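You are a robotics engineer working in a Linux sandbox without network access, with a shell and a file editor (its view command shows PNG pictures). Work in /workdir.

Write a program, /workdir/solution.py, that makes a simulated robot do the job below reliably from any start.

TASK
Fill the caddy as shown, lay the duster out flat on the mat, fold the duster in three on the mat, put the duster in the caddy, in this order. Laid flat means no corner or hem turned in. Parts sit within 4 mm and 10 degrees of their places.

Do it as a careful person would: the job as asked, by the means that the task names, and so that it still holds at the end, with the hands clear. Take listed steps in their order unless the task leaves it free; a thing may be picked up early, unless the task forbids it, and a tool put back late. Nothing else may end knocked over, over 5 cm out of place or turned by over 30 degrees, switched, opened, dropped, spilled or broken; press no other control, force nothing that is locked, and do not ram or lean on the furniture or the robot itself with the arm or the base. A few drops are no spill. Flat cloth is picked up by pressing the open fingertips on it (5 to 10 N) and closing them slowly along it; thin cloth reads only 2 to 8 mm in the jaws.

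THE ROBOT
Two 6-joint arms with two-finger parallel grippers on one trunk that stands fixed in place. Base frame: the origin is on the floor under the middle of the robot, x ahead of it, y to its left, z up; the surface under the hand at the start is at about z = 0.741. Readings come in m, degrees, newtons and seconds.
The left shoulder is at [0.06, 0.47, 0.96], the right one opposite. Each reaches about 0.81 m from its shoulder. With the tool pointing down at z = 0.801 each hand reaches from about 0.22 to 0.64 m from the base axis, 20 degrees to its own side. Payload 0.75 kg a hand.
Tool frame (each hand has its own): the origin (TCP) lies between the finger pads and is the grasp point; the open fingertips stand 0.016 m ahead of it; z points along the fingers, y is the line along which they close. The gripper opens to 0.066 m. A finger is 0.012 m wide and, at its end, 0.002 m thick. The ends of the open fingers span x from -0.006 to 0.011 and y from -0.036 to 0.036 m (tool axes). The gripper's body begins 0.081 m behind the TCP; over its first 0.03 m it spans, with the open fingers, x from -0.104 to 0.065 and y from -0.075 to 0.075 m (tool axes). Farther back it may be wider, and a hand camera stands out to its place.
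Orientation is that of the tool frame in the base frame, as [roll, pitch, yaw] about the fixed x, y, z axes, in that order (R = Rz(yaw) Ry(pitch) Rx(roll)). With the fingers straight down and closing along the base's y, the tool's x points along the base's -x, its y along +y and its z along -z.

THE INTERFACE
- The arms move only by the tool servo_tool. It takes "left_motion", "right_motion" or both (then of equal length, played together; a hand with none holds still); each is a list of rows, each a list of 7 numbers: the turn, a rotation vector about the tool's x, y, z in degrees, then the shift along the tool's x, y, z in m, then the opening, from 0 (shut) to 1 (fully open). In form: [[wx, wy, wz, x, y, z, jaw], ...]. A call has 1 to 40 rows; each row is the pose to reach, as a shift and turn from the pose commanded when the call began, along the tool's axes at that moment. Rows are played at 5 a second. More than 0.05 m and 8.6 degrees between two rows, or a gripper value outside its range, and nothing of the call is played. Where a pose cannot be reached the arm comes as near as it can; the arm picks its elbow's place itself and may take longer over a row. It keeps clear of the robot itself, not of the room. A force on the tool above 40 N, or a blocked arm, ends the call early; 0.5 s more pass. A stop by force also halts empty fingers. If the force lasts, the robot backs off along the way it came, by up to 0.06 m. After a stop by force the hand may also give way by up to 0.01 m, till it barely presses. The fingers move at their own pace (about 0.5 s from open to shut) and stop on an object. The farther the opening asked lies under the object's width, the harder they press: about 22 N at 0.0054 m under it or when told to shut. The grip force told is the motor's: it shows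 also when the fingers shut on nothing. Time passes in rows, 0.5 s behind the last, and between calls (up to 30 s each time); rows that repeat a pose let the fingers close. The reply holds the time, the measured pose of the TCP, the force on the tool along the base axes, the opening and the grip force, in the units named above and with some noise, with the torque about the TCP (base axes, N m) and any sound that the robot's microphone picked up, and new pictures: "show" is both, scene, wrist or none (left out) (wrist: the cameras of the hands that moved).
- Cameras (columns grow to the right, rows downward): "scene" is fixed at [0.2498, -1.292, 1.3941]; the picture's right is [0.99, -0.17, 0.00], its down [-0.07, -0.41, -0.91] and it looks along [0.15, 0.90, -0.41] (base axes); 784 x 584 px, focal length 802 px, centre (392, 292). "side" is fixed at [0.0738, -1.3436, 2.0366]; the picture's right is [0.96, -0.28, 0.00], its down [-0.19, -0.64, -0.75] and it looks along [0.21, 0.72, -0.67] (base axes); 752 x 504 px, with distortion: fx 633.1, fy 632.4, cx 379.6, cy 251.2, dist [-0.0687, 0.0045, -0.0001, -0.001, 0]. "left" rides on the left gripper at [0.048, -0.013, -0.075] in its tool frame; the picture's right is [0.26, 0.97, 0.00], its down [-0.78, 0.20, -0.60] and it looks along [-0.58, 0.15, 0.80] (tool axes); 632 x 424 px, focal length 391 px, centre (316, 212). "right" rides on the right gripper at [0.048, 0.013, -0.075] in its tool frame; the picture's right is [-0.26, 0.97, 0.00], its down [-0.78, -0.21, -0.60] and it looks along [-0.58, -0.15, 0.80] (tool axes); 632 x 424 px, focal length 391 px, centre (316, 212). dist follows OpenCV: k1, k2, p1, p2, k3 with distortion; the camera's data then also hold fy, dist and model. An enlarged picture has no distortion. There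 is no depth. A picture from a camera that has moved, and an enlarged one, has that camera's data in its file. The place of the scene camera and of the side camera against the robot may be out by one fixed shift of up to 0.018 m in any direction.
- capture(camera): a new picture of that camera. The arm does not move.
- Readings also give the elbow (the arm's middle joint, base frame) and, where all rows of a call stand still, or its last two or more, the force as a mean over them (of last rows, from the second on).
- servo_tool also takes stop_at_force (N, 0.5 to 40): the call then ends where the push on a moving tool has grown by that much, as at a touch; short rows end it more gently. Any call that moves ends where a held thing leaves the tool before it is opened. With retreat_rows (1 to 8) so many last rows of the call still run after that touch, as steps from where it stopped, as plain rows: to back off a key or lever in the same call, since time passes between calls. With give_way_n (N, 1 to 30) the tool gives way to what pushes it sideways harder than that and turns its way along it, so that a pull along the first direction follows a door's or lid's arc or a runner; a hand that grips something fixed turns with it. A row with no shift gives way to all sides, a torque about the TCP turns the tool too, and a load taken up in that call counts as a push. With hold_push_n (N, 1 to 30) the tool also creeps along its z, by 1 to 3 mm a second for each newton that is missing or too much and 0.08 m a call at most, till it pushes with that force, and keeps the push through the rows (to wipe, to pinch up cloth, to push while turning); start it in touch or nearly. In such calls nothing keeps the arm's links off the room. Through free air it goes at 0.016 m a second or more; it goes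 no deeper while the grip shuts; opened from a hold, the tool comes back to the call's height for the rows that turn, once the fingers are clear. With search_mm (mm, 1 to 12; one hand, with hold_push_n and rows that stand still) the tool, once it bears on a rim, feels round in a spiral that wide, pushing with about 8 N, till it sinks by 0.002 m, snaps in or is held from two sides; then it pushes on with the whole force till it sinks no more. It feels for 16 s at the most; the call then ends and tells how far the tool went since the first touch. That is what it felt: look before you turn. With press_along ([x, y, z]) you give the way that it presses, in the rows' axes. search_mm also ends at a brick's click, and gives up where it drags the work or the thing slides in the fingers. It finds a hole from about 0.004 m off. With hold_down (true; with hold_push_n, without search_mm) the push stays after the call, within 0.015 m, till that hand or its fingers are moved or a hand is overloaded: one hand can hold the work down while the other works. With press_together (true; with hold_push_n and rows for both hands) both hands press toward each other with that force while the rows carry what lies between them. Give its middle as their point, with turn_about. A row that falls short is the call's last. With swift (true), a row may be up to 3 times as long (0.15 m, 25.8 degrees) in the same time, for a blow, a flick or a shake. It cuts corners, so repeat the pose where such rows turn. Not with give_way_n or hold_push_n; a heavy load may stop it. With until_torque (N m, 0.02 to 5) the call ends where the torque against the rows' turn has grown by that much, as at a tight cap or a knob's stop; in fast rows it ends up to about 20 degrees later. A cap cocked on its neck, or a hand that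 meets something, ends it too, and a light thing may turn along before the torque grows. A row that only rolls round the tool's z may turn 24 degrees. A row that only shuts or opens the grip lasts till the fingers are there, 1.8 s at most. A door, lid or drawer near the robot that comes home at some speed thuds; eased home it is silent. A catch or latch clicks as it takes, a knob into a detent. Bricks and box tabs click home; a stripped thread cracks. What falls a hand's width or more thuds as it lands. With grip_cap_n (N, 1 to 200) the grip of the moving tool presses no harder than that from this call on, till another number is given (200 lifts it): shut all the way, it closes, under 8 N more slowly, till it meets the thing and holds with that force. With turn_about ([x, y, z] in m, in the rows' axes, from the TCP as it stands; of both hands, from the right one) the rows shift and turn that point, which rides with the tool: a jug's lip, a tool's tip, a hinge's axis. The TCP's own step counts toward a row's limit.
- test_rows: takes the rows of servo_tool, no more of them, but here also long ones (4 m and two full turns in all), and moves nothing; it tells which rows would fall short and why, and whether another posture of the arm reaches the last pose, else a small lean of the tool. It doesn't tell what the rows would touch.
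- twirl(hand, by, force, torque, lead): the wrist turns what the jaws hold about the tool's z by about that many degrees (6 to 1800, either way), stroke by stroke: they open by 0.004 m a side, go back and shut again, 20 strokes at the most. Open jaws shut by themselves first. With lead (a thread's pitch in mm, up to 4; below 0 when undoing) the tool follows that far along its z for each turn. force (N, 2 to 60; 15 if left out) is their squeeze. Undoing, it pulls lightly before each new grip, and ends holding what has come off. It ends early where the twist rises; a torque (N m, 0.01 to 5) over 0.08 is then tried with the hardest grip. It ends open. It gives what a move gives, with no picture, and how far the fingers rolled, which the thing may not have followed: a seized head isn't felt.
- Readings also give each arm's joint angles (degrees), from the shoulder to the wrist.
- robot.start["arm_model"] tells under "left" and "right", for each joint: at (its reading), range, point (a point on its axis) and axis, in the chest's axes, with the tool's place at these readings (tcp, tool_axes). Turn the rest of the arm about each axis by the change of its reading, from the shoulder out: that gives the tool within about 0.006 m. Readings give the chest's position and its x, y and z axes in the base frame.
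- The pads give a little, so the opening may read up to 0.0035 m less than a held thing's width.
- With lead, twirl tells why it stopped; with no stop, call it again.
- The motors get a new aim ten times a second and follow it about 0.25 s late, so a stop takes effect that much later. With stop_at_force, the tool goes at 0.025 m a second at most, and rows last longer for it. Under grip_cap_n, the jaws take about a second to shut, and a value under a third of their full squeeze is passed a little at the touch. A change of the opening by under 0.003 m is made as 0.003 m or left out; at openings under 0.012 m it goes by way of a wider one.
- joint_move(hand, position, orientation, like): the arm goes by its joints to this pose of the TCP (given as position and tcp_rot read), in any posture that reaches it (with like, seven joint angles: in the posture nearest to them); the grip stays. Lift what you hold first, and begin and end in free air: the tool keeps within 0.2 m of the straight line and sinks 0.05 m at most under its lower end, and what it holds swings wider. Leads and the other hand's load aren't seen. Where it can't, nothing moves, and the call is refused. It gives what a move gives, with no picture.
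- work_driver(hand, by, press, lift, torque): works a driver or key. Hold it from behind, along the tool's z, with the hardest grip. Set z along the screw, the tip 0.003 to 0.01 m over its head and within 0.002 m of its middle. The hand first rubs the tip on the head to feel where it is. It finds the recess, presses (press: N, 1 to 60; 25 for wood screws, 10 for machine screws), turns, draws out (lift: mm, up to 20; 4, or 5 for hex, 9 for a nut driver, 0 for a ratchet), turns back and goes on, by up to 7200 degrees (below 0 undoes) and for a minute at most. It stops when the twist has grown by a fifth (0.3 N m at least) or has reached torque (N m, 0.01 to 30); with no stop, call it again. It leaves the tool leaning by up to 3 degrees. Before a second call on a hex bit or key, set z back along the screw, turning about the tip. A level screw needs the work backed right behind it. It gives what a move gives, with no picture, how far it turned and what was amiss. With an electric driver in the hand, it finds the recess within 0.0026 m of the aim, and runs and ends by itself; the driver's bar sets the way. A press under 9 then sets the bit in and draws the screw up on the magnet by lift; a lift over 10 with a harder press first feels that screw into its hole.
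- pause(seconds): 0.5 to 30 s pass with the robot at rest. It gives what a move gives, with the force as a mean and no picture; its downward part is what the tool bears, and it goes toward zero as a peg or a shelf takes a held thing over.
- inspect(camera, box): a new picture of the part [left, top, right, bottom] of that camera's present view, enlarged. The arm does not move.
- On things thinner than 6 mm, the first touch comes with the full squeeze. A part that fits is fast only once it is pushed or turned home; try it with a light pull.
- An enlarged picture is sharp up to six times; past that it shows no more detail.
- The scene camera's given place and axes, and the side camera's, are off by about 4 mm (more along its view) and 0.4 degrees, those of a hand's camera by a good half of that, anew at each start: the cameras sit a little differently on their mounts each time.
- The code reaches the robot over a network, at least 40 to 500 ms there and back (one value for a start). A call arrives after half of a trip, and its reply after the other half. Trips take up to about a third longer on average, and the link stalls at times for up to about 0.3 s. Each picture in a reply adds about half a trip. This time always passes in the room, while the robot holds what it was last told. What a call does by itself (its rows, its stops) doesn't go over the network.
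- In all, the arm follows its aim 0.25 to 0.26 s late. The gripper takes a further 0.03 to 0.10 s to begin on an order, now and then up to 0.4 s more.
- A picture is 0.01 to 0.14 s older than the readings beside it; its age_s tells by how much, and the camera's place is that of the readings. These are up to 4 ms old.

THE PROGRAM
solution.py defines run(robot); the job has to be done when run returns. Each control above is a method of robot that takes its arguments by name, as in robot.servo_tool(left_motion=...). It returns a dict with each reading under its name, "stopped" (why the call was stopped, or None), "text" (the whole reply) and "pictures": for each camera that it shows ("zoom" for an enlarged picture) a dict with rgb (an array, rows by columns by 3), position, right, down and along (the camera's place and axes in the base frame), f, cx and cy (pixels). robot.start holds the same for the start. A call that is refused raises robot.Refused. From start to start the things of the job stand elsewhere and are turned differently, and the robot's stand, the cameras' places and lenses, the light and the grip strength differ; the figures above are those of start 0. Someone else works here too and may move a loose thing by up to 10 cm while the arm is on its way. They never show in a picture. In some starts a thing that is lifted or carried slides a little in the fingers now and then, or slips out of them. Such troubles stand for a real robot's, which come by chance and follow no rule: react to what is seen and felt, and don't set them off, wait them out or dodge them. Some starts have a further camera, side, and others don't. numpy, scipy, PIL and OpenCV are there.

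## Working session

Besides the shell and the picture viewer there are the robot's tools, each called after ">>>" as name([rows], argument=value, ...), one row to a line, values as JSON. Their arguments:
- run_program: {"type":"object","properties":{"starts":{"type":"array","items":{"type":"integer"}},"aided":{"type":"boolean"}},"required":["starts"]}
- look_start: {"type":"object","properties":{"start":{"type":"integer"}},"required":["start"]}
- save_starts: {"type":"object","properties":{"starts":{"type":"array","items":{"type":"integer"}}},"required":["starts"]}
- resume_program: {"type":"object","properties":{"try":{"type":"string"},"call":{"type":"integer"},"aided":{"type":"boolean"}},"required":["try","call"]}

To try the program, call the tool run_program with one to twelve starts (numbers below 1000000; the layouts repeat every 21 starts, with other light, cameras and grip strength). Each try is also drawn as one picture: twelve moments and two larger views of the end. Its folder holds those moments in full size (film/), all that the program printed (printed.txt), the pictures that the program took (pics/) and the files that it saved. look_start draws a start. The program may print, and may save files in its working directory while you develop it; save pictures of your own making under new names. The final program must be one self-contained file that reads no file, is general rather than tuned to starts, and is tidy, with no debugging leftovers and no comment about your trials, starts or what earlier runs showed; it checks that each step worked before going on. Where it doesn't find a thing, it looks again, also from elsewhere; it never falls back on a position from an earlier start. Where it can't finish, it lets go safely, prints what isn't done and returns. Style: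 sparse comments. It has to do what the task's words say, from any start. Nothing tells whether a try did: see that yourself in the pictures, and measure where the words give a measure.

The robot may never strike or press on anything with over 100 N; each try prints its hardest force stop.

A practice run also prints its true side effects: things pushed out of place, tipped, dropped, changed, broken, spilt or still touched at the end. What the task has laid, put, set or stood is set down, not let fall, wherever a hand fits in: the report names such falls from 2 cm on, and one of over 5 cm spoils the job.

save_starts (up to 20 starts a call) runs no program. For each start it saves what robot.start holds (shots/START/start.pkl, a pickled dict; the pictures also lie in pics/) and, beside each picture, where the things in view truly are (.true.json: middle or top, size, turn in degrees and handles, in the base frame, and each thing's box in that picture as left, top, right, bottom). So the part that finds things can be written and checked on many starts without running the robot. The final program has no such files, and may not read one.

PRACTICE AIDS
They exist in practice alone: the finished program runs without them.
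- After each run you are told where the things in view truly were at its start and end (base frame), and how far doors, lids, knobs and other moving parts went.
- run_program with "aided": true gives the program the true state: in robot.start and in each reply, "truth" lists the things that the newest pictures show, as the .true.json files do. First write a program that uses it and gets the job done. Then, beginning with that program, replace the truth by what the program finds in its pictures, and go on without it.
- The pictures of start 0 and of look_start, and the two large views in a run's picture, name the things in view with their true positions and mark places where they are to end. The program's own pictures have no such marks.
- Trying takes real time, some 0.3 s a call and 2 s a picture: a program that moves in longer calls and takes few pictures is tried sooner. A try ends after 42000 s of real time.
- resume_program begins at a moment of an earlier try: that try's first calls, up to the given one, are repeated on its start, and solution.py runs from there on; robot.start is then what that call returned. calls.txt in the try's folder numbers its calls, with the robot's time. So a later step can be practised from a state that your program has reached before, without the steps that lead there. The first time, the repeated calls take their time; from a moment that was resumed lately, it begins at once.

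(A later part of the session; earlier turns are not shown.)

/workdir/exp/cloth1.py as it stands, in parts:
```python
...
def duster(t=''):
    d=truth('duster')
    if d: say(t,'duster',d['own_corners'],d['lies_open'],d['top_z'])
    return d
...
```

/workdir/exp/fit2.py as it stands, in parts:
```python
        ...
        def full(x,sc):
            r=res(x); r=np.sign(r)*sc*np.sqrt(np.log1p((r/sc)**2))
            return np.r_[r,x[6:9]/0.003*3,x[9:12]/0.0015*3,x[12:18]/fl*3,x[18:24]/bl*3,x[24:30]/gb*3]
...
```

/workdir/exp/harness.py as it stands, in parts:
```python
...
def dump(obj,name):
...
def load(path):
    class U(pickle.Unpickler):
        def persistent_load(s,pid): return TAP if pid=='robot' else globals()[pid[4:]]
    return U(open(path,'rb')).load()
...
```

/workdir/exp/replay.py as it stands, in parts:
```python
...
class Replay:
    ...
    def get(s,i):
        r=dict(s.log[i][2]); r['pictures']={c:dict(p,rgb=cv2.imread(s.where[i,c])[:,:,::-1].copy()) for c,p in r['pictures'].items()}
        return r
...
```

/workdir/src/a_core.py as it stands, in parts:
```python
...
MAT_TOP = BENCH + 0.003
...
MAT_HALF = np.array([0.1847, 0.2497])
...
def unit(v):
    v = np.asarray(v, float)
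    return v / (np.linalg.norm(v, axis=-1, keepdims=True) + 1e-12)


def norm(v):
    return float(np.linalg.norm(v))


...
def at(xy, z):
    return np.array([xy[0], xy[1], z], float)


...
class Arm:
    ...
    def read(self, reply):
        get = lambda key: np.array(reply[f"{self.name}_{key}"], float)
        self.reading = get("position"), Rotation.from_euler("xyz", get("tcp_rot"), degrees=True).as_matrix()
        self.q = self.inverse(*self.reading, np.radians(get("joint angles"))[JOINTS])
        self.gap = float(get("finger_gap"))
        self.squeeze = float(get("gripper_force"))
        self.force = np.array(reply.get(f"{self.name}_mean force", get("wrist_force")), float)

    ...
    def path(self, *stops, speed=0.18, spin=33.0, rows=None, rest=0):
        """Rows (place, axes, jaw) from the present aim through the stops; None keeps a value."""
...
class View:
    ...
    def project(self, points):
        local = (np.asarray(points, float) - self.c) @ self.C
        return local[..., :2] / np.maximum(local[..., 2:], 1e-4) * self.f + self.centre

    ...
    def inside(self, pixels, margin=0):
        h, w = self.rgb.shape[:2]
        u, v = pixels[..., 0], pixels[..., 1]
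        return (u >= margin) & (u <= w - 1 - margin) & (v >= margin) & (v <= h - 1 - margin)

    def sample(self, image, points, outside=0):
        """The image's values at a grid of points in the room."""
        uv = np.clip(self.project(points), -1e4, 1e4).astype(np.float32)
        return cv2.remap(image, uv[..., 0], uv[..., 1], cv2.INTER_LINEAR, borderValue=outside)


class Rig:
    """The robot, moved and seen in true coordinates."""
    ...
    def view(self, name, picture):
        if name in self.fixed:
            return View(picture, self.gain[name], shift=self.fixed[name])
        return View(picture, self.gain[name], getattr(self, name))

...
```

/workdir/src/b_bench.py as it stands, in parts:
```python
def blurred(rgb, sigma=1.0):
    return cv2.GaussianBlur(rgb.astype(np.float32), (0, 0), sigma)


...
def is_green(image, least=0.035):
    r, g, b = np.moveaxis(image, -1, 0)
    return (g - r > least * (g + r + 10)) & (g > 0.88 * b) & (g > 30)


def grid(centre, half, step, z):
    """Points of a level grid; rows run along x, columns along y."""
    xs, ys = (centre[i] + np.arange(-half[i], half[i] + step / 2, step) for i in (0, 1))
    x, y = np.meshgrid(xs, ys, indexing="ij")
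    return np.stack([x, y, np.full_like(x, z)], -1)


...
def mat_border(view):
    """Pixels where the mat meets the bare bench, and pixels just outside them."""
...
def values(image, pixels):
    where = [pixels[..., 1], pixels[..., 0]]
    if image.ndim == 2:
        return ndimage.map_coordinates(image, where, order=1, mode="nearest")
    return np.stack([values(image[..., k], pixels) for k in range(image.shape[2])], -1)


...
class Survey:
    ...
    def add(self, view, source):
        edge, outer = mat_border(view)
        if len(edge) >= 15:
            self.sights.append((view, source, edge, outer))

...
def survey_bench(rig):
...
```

```bash
cd /workdir; python3 - <<'E'
import json
import pickle,numpy as np
names=['beeswax tin','cork rubbing block','pale filler stick','dark filler stick','small oil bottle']
import glob
for s in range(21):
    T={}
    for f in glob.glob(f'shots/{s}/pics/*.true.json')+glob.glob(f'shots/{s+21}/pics/*.true.json'):
        for t in json.load(open(f))['things']: T.setdefault(t['name'],t)
    P=np.array([T[n]['centre'][:2] for n in names if n in T]); D=np.linalg.norm(P[:,None]-P,axis=2)+np.eye(len(P))
    print(s,[(np.round(T[n]['centre'][:2],2).tolist()) if n in T else None for n in names], T[names[1]]['yaw'] if names[1] in T else None,'foot',[T[n]['foot_top_z'][0] for n in names if n in T and T[n]['foot_top_z'][0]>0.7405],'tilt',[T[n]['tilt'] for n in names if n in T and T[n]['tilt']],'min',D.min().round(3),'caddy',T['caddy'].get('centre',T['caddy'].get('top'))[:2],'mat',T['mat']['top'][:2] if 'mat' in T else None)
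E
ls -d runs/*/ | wc -l; ls runs | sed 's/_start.*//' | uniq -c | tr '\n' ' '
```

```text
0 [[0.32, 0.38], [0.42, 0.38], [0.43, 0.33], [0.29, 0.11], [0.32, 0.28]] 55.0 foot [] tilt [] min 0.055 caddy [0.471, -0.412] mat [0.49, -0.035]
1 [[0.37, 0.32], [0.36, 0.4], [0.32, 0.44], [0.27, 0.32], [0.28, 0.38]] 89.0 foot [] tilt [] min 0.057 caddy [0.428, -0.366] mat [0.44, 0.015]
2 [[0.3, 0.37], [0.3, 0.45], [0.38, 0.32], [0.31, 0.3], [0.36, 0.41]] -177.0 foot [] tilt [] min 0.07 caddy [0.431, -0.354] mat [0.44, 0.015]
3 [[0.33, 0.36], [0.4, 0.44], [0.43, 0.34], [0.43, 0.28], [0.27, 0.29]] 137.0 foot [] tilt [] min 0.058 caddy [0.425, -0.35] mat [0.44, 0.015]
4 [[0.36, 0.57], [0.44, 0.51], [0.42, 0.43], [0.29, 0.3], [0.35, 0.45]] -127.0 foot [0.741] tilt [] min 0.073 caddy [0.515, -0.253] mat [0.49, 0.115]
5 [[0.28, 0.39], [0.39, 0.41], [0.34, 0.36], [0.37, 0.46], [0.4, 0.31]] -155.0 foot [] tilt [] min 0.054 caddy [0.456, -0.352] mat [0.44, 0.015]
6 [[0.36, 0.31], [0.38, 0.38], [0.28, 0.34], [0.3, 0.47], [0.31, 0.4]] -84.0 foot [] tilt [] min 0.061 caddy [0.456, -0.354] mat [0.44, 0.015]
7 [[0.38, 0.39], [0.36, 0.28], [0.29, 0.4], [0.29, 0.17], [0.43, 0.26]] 118.0 foot [] tilt [] min 0.077 caddy [0.496, -0.408] mat [0.49, -0.035]
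8 [[0.38, 0.35], [0.43, 0.26], [0.3, 0.28], [0.29, 0.34], [0.35, 0.26]] -134.0 foot [] tilt [] min 0.053 caddy [0.505, -0.398] mat [0.49, -0.035]
9 [[0.36, 0.35], [0.3, 0.42], [0.4, 0.4], [0.42, 0.34], [0.27, 0.33]] -39.0 foot [] tilt [] min 0.058 caddy [0.469, -0.357] mat [0.44, 0.015]
10 [[0.36, 0.34], [0.44, 0.41], [0.47, 0.3], [0.31, 0.41], [0.36, 0.25]] -91.0 foot [] tilt [] min 0.084 caddy [0.491, -0.415] mat [0.49, -0.035]
11 [[0.37, 0.27], [0.42, 0.34], [0.44, 0.26], [0.36, 0.37], [0.3, 0.28]] -118.0 foot [] tilt [] min 0.064 caddy [0.502, -0.407] mat [0.49, -0.035]
12 [[0.36, 0.36], [0.47, 0.26], [0.41, 0.26], [0.31, 0.26], [0.43, 0.33]] 168.0 foot [] tilt [] min 0.054 caddy [0.506, -0.425] mat [0.49, -0.035]
13 [[0.36, 0.32], [0.46, 0.28], [0.45, 0.24], [0.34, 0.21], [0.4, 0.22]] -113.0 foot [] tilt [] min 0.048 caddy [0.518, -0.469] mat [0.49, -0.085]
14 [[0.36, 0.49], [0.34, 0.38], [0.29, 0.41], [0.41, 0.35], [0.47, 0.38]] 51.0 foot [] tilt [1] min 0.065 caddy [0.474, -0.299] mat [0.49, 0.065]
15 [[0.32, 0.24], [0.4, 0.4], [0.41, 0.27], [0.29, 0.32], [0.35, 0.32]] 92.0 foot [] tilt [] min 0.061 caddy [0.523, -0.412] mat [0.49, -0.035]
16 [[0.5, 0.37], [0.46, 0.46], [0.39, 0.47], [0.41, 0.36], [0.37, 0.41]] -60.0 foot [] tilt [] min 0.061 caddy [0.535, -0.302] mat [0.54, 0.065]
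17 [[0.31, 0.36], [0.38, 0.3], [0.3, 0.05], [0.39, 0.41], [0.44, 0.29]] -93.0 foot [] tilt [] min 0.058 caddy [0.494, -0.401] mat [0.49, -0.035]
18 [[0.45, 0.3], [0.34, 0.37], [0.37, 0.24], [0.36, 0.3], [0.31, 0.28]] -78.0 foot [] tilt [] min 0.054 caddy [0.507, -0.416] mat [0.49, -0.035]
19 [[0.37, 0.38], [0.41, 0.32], [0.29, 0.09], [0.31, 0.23], [0.35, 0.3]] 162.0 foot [] tilt [] min 0.059 caddy [0.525, -0.418] mat [0.49, -0.035]
20 [[0.31, 0.28], [0.44, 0.36], [0.36, 0.35], [0.44, 0.31], [0.41, 0.24]] -8.0 foot [0.741] tilt [2] min 0.052 caddy [0.496, -0.414] mat [0.49, -0.035]
56
      1 003       2 004       1 005       2 006       6 007       4 008       4 009       6 010       6 011       6 012       8 013      10 014 
```

```bash
cd /workdir; cat exp/replay.py exp/t_sv.py; ls runs | tr '\n' ' '; cat runs/014_start1/pics/002_left.json | head -c 600; ls runs/014_start1
```

```text
"""Replay a logged run to the program offline (no motion checks)."""
import pickle,glob,json,cv2,numpy as np,os
class Replay:
    class Refused(Exception): pass
    def __init__(s,d):
        s.d=d; s.log=pickle.load(open(d+'/log.pkl','rb')); s.i=0
        s.files={}
        for f in sorted(glob.glob(d+'/pics/*.png')): s.files.setdefault(f.split('_')[-1][:-4],[]).append(f)
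        s.where={}; k={c:0 for c in s.files}
        for i,(n,kw,r) in enumerate(s.log):
            for c in r['pictures']:
                if c in k and k[c]<len(s.files[c]): s.where[i,c]=s.files[c][k[c]]; k[c]+=1
        s.start=s.get(0)
    def get(s,i):
        r=dict(s.log[i][2]); r['pictures']={c:dict(p,rgb=cv2.imread(s.where[i,c])[:,:,::-1].copy()) for c,p in r['pictures'].items()}
        return r
    def __getattr__(s,name):
        if name.startswith('_'): raise AttributeError(name)
        def call(**kw):
            s.i+=1
            assert s.log[s.i][0]==name,(s.i,s.log[s.i][0],name)
            return s.get(s.i)
        return call
import sys,time; sys.path.insert(0,'exp')
from replay import *
exec(open('src/a_core.py').read()+open('src/b_bench.py').read())
np.set_printoptions(precision=2,suppress=True,linewidth=170)
for d in sorted(glob.glob('runs/00[67]_*')):
    r=Replay(d); rig=Rig(r); sv=survey_bench(rig)
    mat=[t for l in r.log for t in l[2].get('truth',[]) if t['name']=='mat'][0]['top']; zs=[]
    for a in rig.arms:
        T=[]
        for n,kw,rep in r.log[19:]:
            if 'left_position' in rep and 15<rep[a.name+'_wrist_force'][2] and a.name+'_motion' in kw and not rep['stopped']:
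                a.read(rep)
                if not T or norm(a.q-T[-1])>0.1:
                    T.append(a.q.copy()); p,R=a.pose; zs.append((min((p+R@[sx,sy,TIP])[2] for sx in(-0.002,0.009) for sy in(-0.034,0.034))-MAT_TOP)*1e3)
    print(d,(sv.mat[:2]-mat[:2])*1e3,'%.2f'%sv.mat[2],np.array(zs),np.round(np.max(sv.misfit),2),np.median(sv.misfit).round(2))
003_start1 004_start1 004_start10 005_start1 006_start2 006_start6 007_start1 007_start10 007_start12 007_start13 007_start3 007_start9 008_start0 008_start1 008_start2 008_start4 009_start1 009_start2 009_start3 009_start6 010_start1 010_start2 010_start22 010_start3 010_start4 010_start6 011_start0 011_start19 011_start21 011_start40 011_start42 011_start61 012_start0 012_start19 012_start21 012_start40 012_start42 012_start61 013_start1 013_start15 013_start16 013_start19 013_start2 013_start22 013_start40 013_start6 014_start1 014_start15 014_start19 014_start2 014_start22 014_start23 014_start40 014_start6 014_start61 014_start82 {"position": [0.2991, 0.2142, 1.1807], "right": [-0.2435, 0.9666, 0.08], "down": [0.9211, 0.2046, 0.3311], "along": [0.3036, 0.1543, -0.9402], "f": 391.3, "cx": 316.0, "cy": 212.0, "age_s": 0.117}calls.txt
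ck_flat_62.pkl
ck_folded_94.pkl
film
film.png
log.pkl
notes.txt
pics
printed.txt
solution.py
```

```bash
cd /workdir; mkdir -p data; cat > exp/mkdata.py <<'E'
import sys,time; sys.path.insert(0,'exp')
from replay import *
exec(open('src/a_core.py').read()+open('src/b_bench.py').read())
for d in sorted(glob.glob('runs/00[89]_*')+glob.glob('runs/01[0-4]_*')):
    out='data/'+d[5:]+'.pkl'
    if os.path.exists(out): continue
    try:
        r=Replay(d); rig=Rig(r); sv=survey_bench(rig)
    except Exception as e: print(d,repr(e)[:80]); continue
    V=[]
    for i in range(r.i+1):
        rep=r.get(i)
        if 'left_position' in rep: 
            for a in rig.arms: a.read(rep)
        for c,p in rep['pictures'].items():
            v=rig.view(c,p); V.append(dict(name=c,i=i,file=r.where[i,c],gain=rig.gain[c],c=v.c,C=v.C,f=v.f,centre=v.centre,tool=getattr(v,'tool',None),dist=p.get('dist')))
    T={}
    for l in r.log[:r.i+1]:
        for t in l[2].get('truth',[]): T[t['name']+('/top' if 'top' in t else '')]=t
    pickle.dump(dict(views=V,truth=T,mat=sv.mat),open(out,'wb'))
E
time python3 exp/mkdata.py; ls data | wc -l
```

```text
44
real	1m6.735s
user	1m5.538s
sys	0m1.052s
```

```bash
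cd /workdir; cat > exp/ds.py <<'E'
import sys,time,pickle,glob,os; sys.path.insert(0,'exp')
for _f in('a_core','b_bench'): exec(open(f'src/{_f}.py').read())
np.set_printoptions(precision=3,suppress=True,linewidth=170)
NAMES=dict(bottle='small oil bottle',dark='dark filler stick',pale='pale filler stick',block='cork rubbing block',tin='beeswax tin')
def mkview(d):
    v=object.__new__(View); v.rgb=cv2.imread(d['file'])[:,:,::-1].astype(np.float32)*np.float32(d['gain'])
    v.f,v.centre,v.c,v.C,v.tool,v.arm,v.i,v.gap=d['f'],d['centre'],d['c'],d['C'],d['tool'],d['name'],d['i'],d.get('gap',0.066)
    return v
def sets(unique=True):
    seen=set()
    for f in sorted(glob.glob('data/*.pkl'))[::-1]:
        s=int(f.split('start')[1][:-4])
        if unique and s in seen: continue
        seen.add(s); D=pickle.load(open(f,'rb')); D['start']=s; D['name']=f[5:-4]
        D['shift']=D['mat'][:2]-D['truth']['mat/top']['top'][:2]
        yield D
E
cat > /tmp/t.py <<'E'
exec(open('exp/ds.py').read())
rows=[]
for D in sets():
    ims=[]
    for k,n in NAMES.items():
        t=D['truth'].get(n)
        for i in(2,18,11):
            v=[mkview(d) for d in D['views'] if d['name']=='left' and d['i']==i]
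            if not v or not t: ims.append(np.zeros((100,100,3),np.uint8)); continue
            v=v[0]; uv=v.project(np.array(t['centre'])+np.r_[D['shift'],0]); ims.append(cv2.getRectSubPix(np.clip(v.rgb,0,255).astype(np.uint8),(100,100),tuple(np.clip(uv,0,[631,423]))))
    r=np.hstack(ims)[:,:,::-1].copy(); cv2.putText(r,str(D['start']),(2,14),0,0.5,(0,0,255),1); rows.append(r)
print([ (d['name'],d['i']) for d in D['views']])
cv2.imwrite('v/p2.jpg',np.vstack(rows[:14]),[1,90]); print(len(rows))
E
python3 /tmp/t.py
```

```text
[('scene', 0), ('right', 0), ('left', 0), ('side', 0), ('left', 2), ('right', 3), ('left', 5), ('right', 6), ('left', 8), ('right', 9), ('left', 11), ('right', 12), ('left', 14), ('right', 15), ('left', 17), ('right', 18)]
16
```

```bash
cd /workdir; sed -i 's/(2,18,11)/(2,17,11)/; s/rows\[:14\]/rows/' /tmp/t.py; python3 /tmp/t.py >/dev/null
```

```text
(no output)
```

View /workdir/v/p2.jpg

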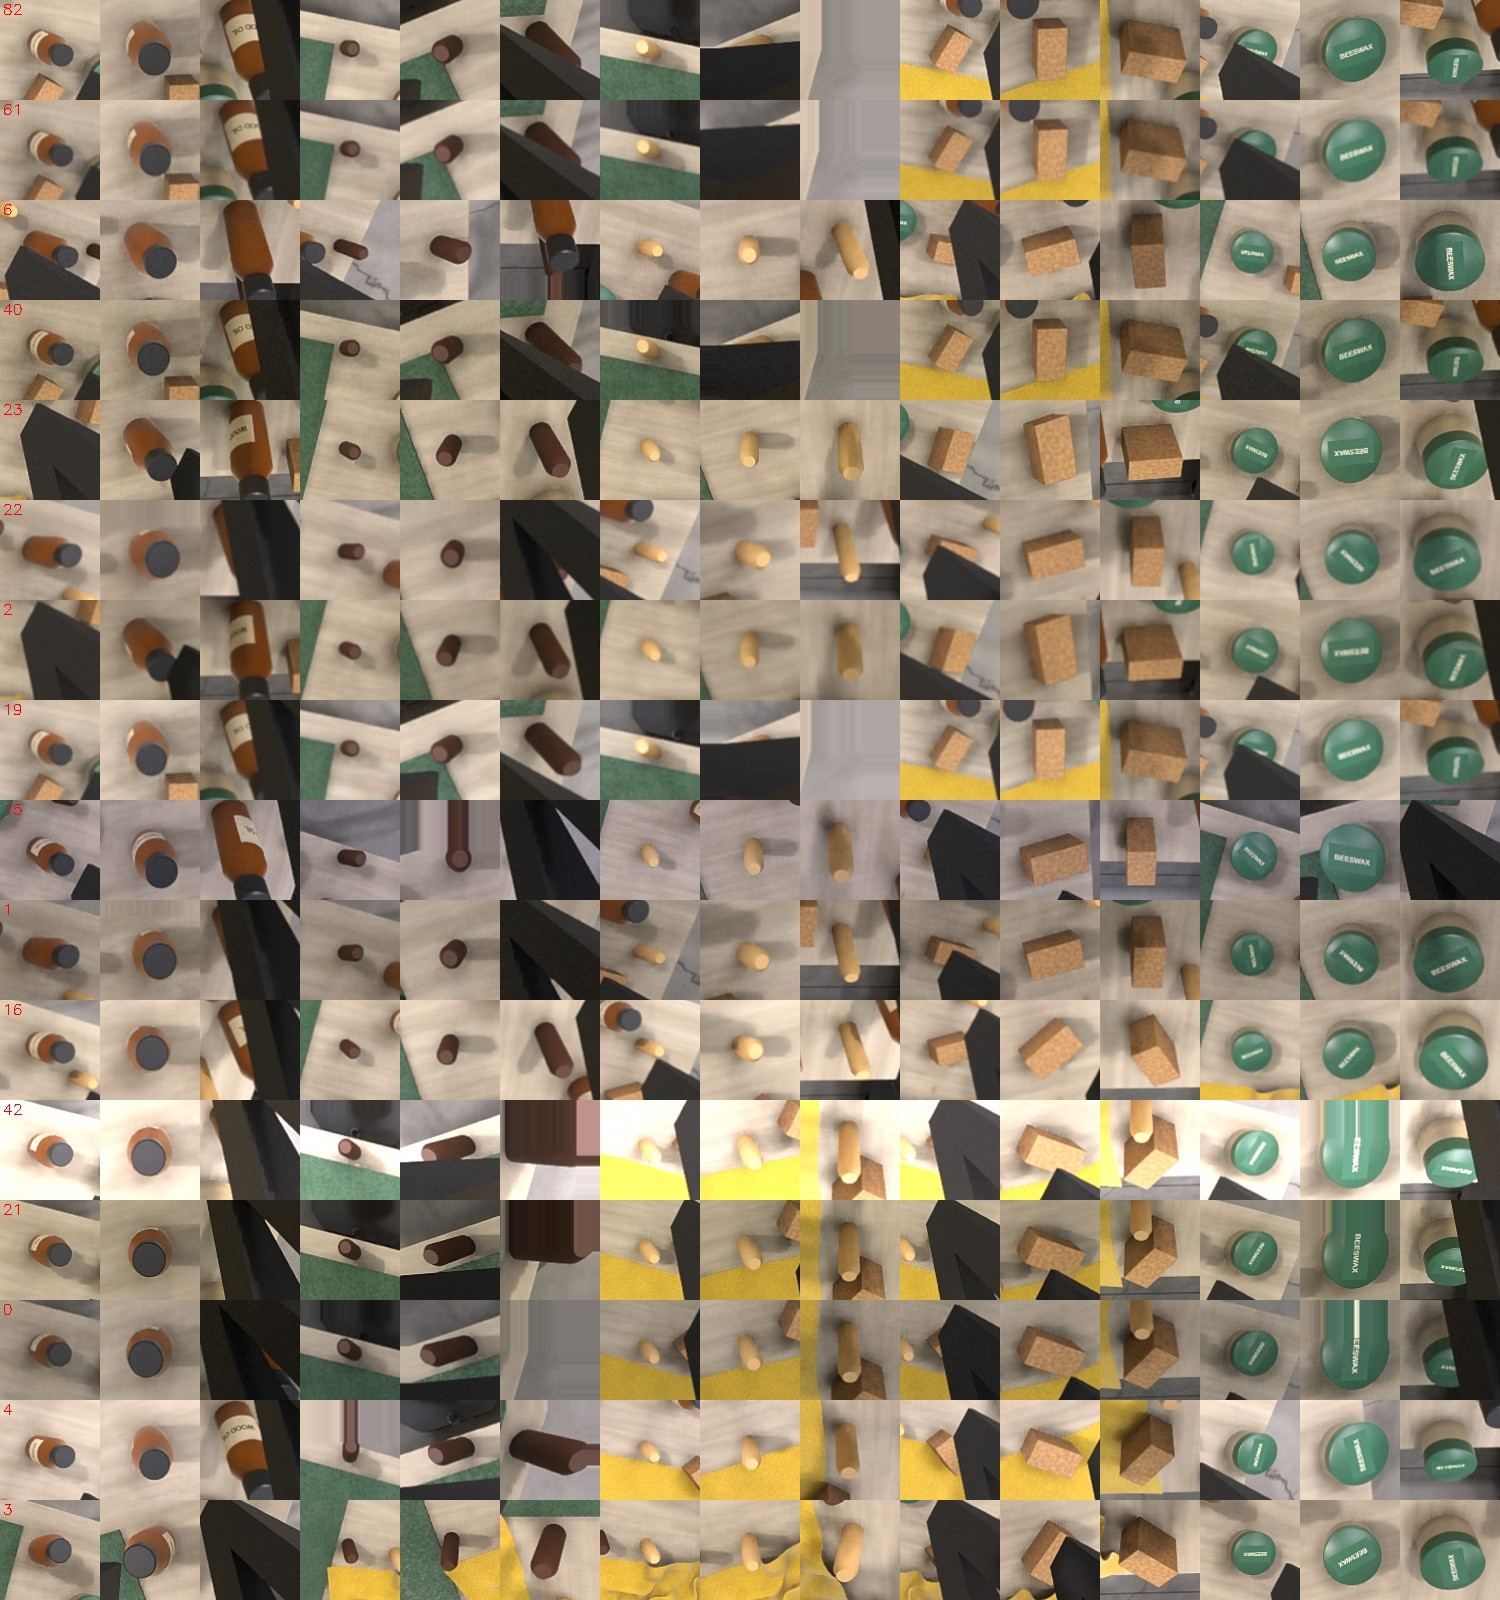

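```bash
cd /workdir; cat > /tmp/t.py <<'E'
exec(open('exp/ds.py').read())
np.set_printoptions(precision=0,suppress=True,linewidth=200)
for D in sets():
    for name,i in(('left',17),('right',18)):
        d=[d for d in D['views'] if d['name']==name and d['i']==i][0]; g=d['gain']; d=dict(d,gain=1); v=mkview(d); im=blurred(v.rgb,1.2)
        M=[];B=[]
        for d in D['views']:
            if d['name']!=name: continue
            w=mkview(dict(d,gain=1)); I=blurred(w.rgb,2); pts=grid(D['mat'],MAT_HALF-0.02,0.01,MAT_TOP); c=w.sample(I,pts).reshape(-1,3); M.append(c[is_green(c*g,0.06)])
            e,o=mat_border(mkview(d))
            if len(e): B.append(values(I,e+2.5*(o-e)))
        M=np.vstack(M);B=np.vstack(B); out=[np.median(M,0),np.percentile(M,[10,90],axis=0)[:,1],np.median(B,0),np.percentile(B,[10,90],axis=0)[:,1]]
        if name=='left':
            for k,n in NAMES.items():
                t=D['truth'].get(n); out.append(values(im,v.project(at(np.array(t['centre'][:2])+D['shift']+(k=='tin')*0.011,t['foot_top_z'][1]))[None])[0])
        print(D['start'],name[0],*out)
E
python3 /tmp/t.py | tr -d '.' | sed 's/\[ */[/g; s/  */ /g'
```

```text
82 l [85 110 90] [88 126] [188 178 156] [146 204] [63 64 66] [110 84 74] [33 33 33] [186 147 101] [59 101 79]
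82 r [98 126 99] [99 151] [220 205 173] [167 232]
61 l [81 103 85] [79 119] [189 176 155] [139 198] [67 66 69] [118 88 78] [38 38 38] [201 156 108] [66 108 86]
61 r [93 120 94] [90 136] [197 183 155] [151 207]
6 l [80 104 84] [78 121] [187 173 153] [151 185] [63 63 66] [94 68 59] [254 221 154] [196 150 103] [65 103 82]
6 r [66 88 72] [61 107] [143 135 118] [89 156]
40 l [79 99 77] [78 113] [174 159 133] [130 181] [61 61 60] [103 75 64] [34 32 31] [179 137 88] [56 89 68]
40 r [79 105 83] [83 124] [177 169 143] [136 190]
23 l [84 108 84] [77 131] [195 179 153] [166 200] [55 54 55] [107 77 64] [235 200 136] [195 150 100] [65 107 81]
23 r [103 129 101] [88 140] [168 146 125] [111 206]
22 l [78 107 88] [78 125] [177 174 155] [150 188] [68 72 76] [99 78 69] [224 198 138] [180 148 102] [64 115 91]
22 r [75 101 83] [75 112] [157 150 133] [119 167]
2 l [83 103 81] [75 118] [185 165 143] [145 187] [51 48 49] [101 70 59] [224 178 118] [185 138 92] [62 99 76]
2 r [77 98 78] [68 112] [129 116 98] [83 163]
19 l [84 108 91] [83 124] [190 177 160] [145 205] [71 71 74] [125 94 86] [42 42 42] [210 164 115] [67 110 88]
19 r [99 130 110] [96 147] [206 195 178] [164 223]
15 l [63 87 79] [62 105] [146 145 139] [112 167] [49 54 61] [65 45 38] [184 163 119] [159 133 102] [118 151 142]
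15 r [79 114 102] [85 135] [165 169 163] [132 193]
1 l [70 90 74] [68 109] [162 149 134] [131 167] [65 65 69] [98 71 64] [208 168 115] [173 132 90] [61 103 82]
1 r [76 105 89] [77 115] [159 155 142] [116 172]
16 l [91 121 99] [99 141] [202 195 172] [170 214] [75 79 82] [111 84 73] [254 239 174] [209 169 118] [60 105 82]
16 r [79 105 87] [74 114] [164 156 139] [105 183]
42 l [121 157 133] [117 181] [254 253 233] [220 255] [105 107 113] [174 138 128] [255 255 215] [252 215 153] [95 154 125]
42 r [71 93 75] [72 107] [149 140 121] [108 158]
21 l [81 101 78] [69 122] [186 169 142] [136 189] [62 61 60] [110 83 71] [221 186 124] [174 133 87] [55 91 67]
21 r [98 125 97] [83 137] [194 178 150] [137 206]
0 l [71 92 77] [72 112] [157 149 132] [121 168] [63 64 68] [106 84 77] [218 182 125] [162 129 89] [55 93 74]
0 r [69 92 75] [75 115] [152 144 128] [113 168]
4 l [85 116 97] [86 137] [190 187 169] [162 203] [70 75 79] [126 105 99] [251 226 161] [217 180 130] [74 135 109]
4 r [97 129 110] [91 145] [194 186 169] [124 219]
3 l [91 115 93] [87 136] [204 187 164] [152 204] [89 87 88] [97 65 52] [254 213 145] [56 45 32] [70 114 89]
3 r [89 111 87] [83 123] [171 155 130] [105 181]
```

```bash
cd /workdir; cat >> exp/ds.py <<'E'
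MAT_RGB=np.array([80.,105.,85.])
def views_of(D,name):
    ds=[d for d in D['views'] if d['name']==name]; M=[]
    for d in ds:
        w=mkview(dict(d,gain=1)); c=w.sample(blurred(w.rgb,2),grid(D['mat'],MAT_HALF-0.02,0.01,MAT_TOP)).reshape(-1,3); M.append(c[is_green(c*d['gain'],0.06)])
    g=MAT_RGB/np.median(np.vstack(M),0); V=[mkview(dict(d,gain=g)) for d in ds]
    for v in V: v.gain=g
    return V
E
cat > /tmp/t.py <<'E'
exec(open('exp/ds.py').read())
S={}
def add(k,v,im,P):
    uv=v.project(P); uv=uv[v.inside(uv,3)&((abs(uv[:,0]-310)<110)|(uv[:,1]<80))]
    if len(uv): S.setdefault(k,[]).append(values(im,uv))
R=dict(bottle=0.015,dark=0.008,pale=0.008,block=0.010,tin=0.02)
rs=np.random.RandomState(0)
for D in sets():
    if D['start']==42: continue
    for v in views_of(D,'left'):
        im=blurred(v.rgb,0.8)
        for k,n in NAMES.items():
            t=D['truth'].get(n); c=np.array(t['centre'][:2])+D['shift']; z0,z1=t['foot_top_z']
            add(k+' top',v,im,at(c,z1)+rs.uniform(-1,1,(20,3))*[1,1,0]*(0.004 if k!='tin' else 0.013))
            u=unit(v.c[:2]-c)
            if norm(v.c[:2]-c)>0.35*(v.c[2]-z1): add(k+' side',v,im,at(c+R[k]*u,z0+0.45*(z1-z0))+rs.uniform(-1,1,(20,3))*[0.003,0.003,0.008])
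        t=D['truth']['duster']; add('duster',v,im,at(np.mean(t['own_corners'],0),0.75)+rs.uniform(-1,1,(100,3))*[0.06,0.06,0])
        add('mat',v,im,at(D['mat'],0.743)+rs.uniform(-1,1,(100,3))*[0.15,0.17,0])
        e,o=mat_border(v)
        if len(e): S.setdefault('bench',[]).append(values(im,e+2.5*(o-e)))
    for v in views_of(D,'right'):
        im=blurred(v.rgb,0.8); t=D['truth']['caddy']; add('caddy',v,im,at(np.array(t['centre'][:2])+D['shift'],0.77)+rs.uniform(-1,1,(100,3))*[0.14,0.08,0])
img=np.full((800,1600,3),255,np.uint8)
for i,(k,s) in enumerate(S.items()):
    s=np.vstack(s); L=np.log(s+8); a,b=L[:,0]-L[:,1],L[:,2]-L[:,1]
    print(k,len(s),np.median(s,0).round(),'G',np.percentile(s[:,1],[5,25,75,95]).round(),'rg',np.percentile(a,[10,50,90]).round(2),'bg',np.percentile(b,[10,50,90]).round(2))
    for j in rs.permutation(len(s))[:400]:
        col=tuple(int(x) for x in s[j][::-1].clip(0,255))
        cv2.circle(img,(int(330+a[j]*550),int(130-b[j]*450)),2,col,-1); cv2.circle(img,(int(1130+a[j]*550),int(780-(L[j,1]-3)*290)),2,col,-1)
    cv2.putText(img,k,(int(330+np.median(a)*550),int(130-np.median(b)*450)),0,0.5,(255,0,0),1)
    cv2.putText(img,k,(int(1130+np.median(a)*550),int(780-(np.median(L[:,1])-3)*290)),0,0.5,(255,0,0),1)
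cv2.imwrite('v/p3.png',img)
E
python3 /tmp/t.py
```

```text
bottle top 503 [66. 67. 69.] G [58. 62. 71. 79.] rg [-0.04 -0.02 -0.01] bg [0.01 0.02 0.04]
bottle side 363 [170. 157. 127.] G [ 60. 103. 177. 201.] rg [0.05 0.07 0.47] bg [-0.61 -0.2  -0.18]
duster 6079 [199. 172.  66.] G [120. 151. 183. 195.] rg [0.13 0.15 0.17] bg [-0.99 -0.88 -0.67]
mat 2062 [ 80. 105.  85.] G [ 69.  92. 117. 137.] rg [-0.29 -0.24 -0.16] bg [-0.22 -0.18 -0.13]
bench 7927 [182. 173. 151.] G [131. 162. 183. 200.] rg [0.03 0.05 0.06] bg [-0.15 -0.13 -0.11]
dark top 680 [99. 74. 64.] G [53. 67. 83. 95.] rg [0.21 0.26 0.31] bg [-0.19 -0.13 -0.1 ]
pale top 817 [223. 194. 136.] G [146. 177. 209. 228.] rg [0.07 0.14 0.17] bg [-0.39 -0.35 -0.29]
block top 738 [186. 148. 101.] G [115. 139. 156. 165.] rg [0.21 0.22 0.23] bg [-0.37 -0.36 -0.35]
block side 728 [124.  94.  61.] G [ 60.  81. 125. 157.] rg [0.22 0.26 0.28] bg [-0.42 -0.38 -0.35]
dark side 356 [54. 38. 29.] G [29. 35. 42. 90.] rg [0.19 0.31 0.36] bg [-0.26 -0.22 -0.17]
tin top 725 [ 73. 119.  95.] G [ 98. 111. 134. 178.] rg [-0.5  -0.44 -0.16] bg [-0.23 -0.2  -0.14]
tin side 593 [110. 109.  85.] G [ 68.  94. 117. 132.] rg [-0.28  0.03  0.1 ] bg [-0.27 -0.22 -0.18]
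caddy 4625 [198. 143.  98.] G [ 59. 123. 153. 167.] rg [0.29 0.33 0.37] bg [-0.38 -0.35 -0.31]
pale side 580 [165. 134.  84.] G [ 97. 119. 147. 166.] rg [0.18 0.2  0.23] bg [-0.48 -0.43 -0.4 ]
```

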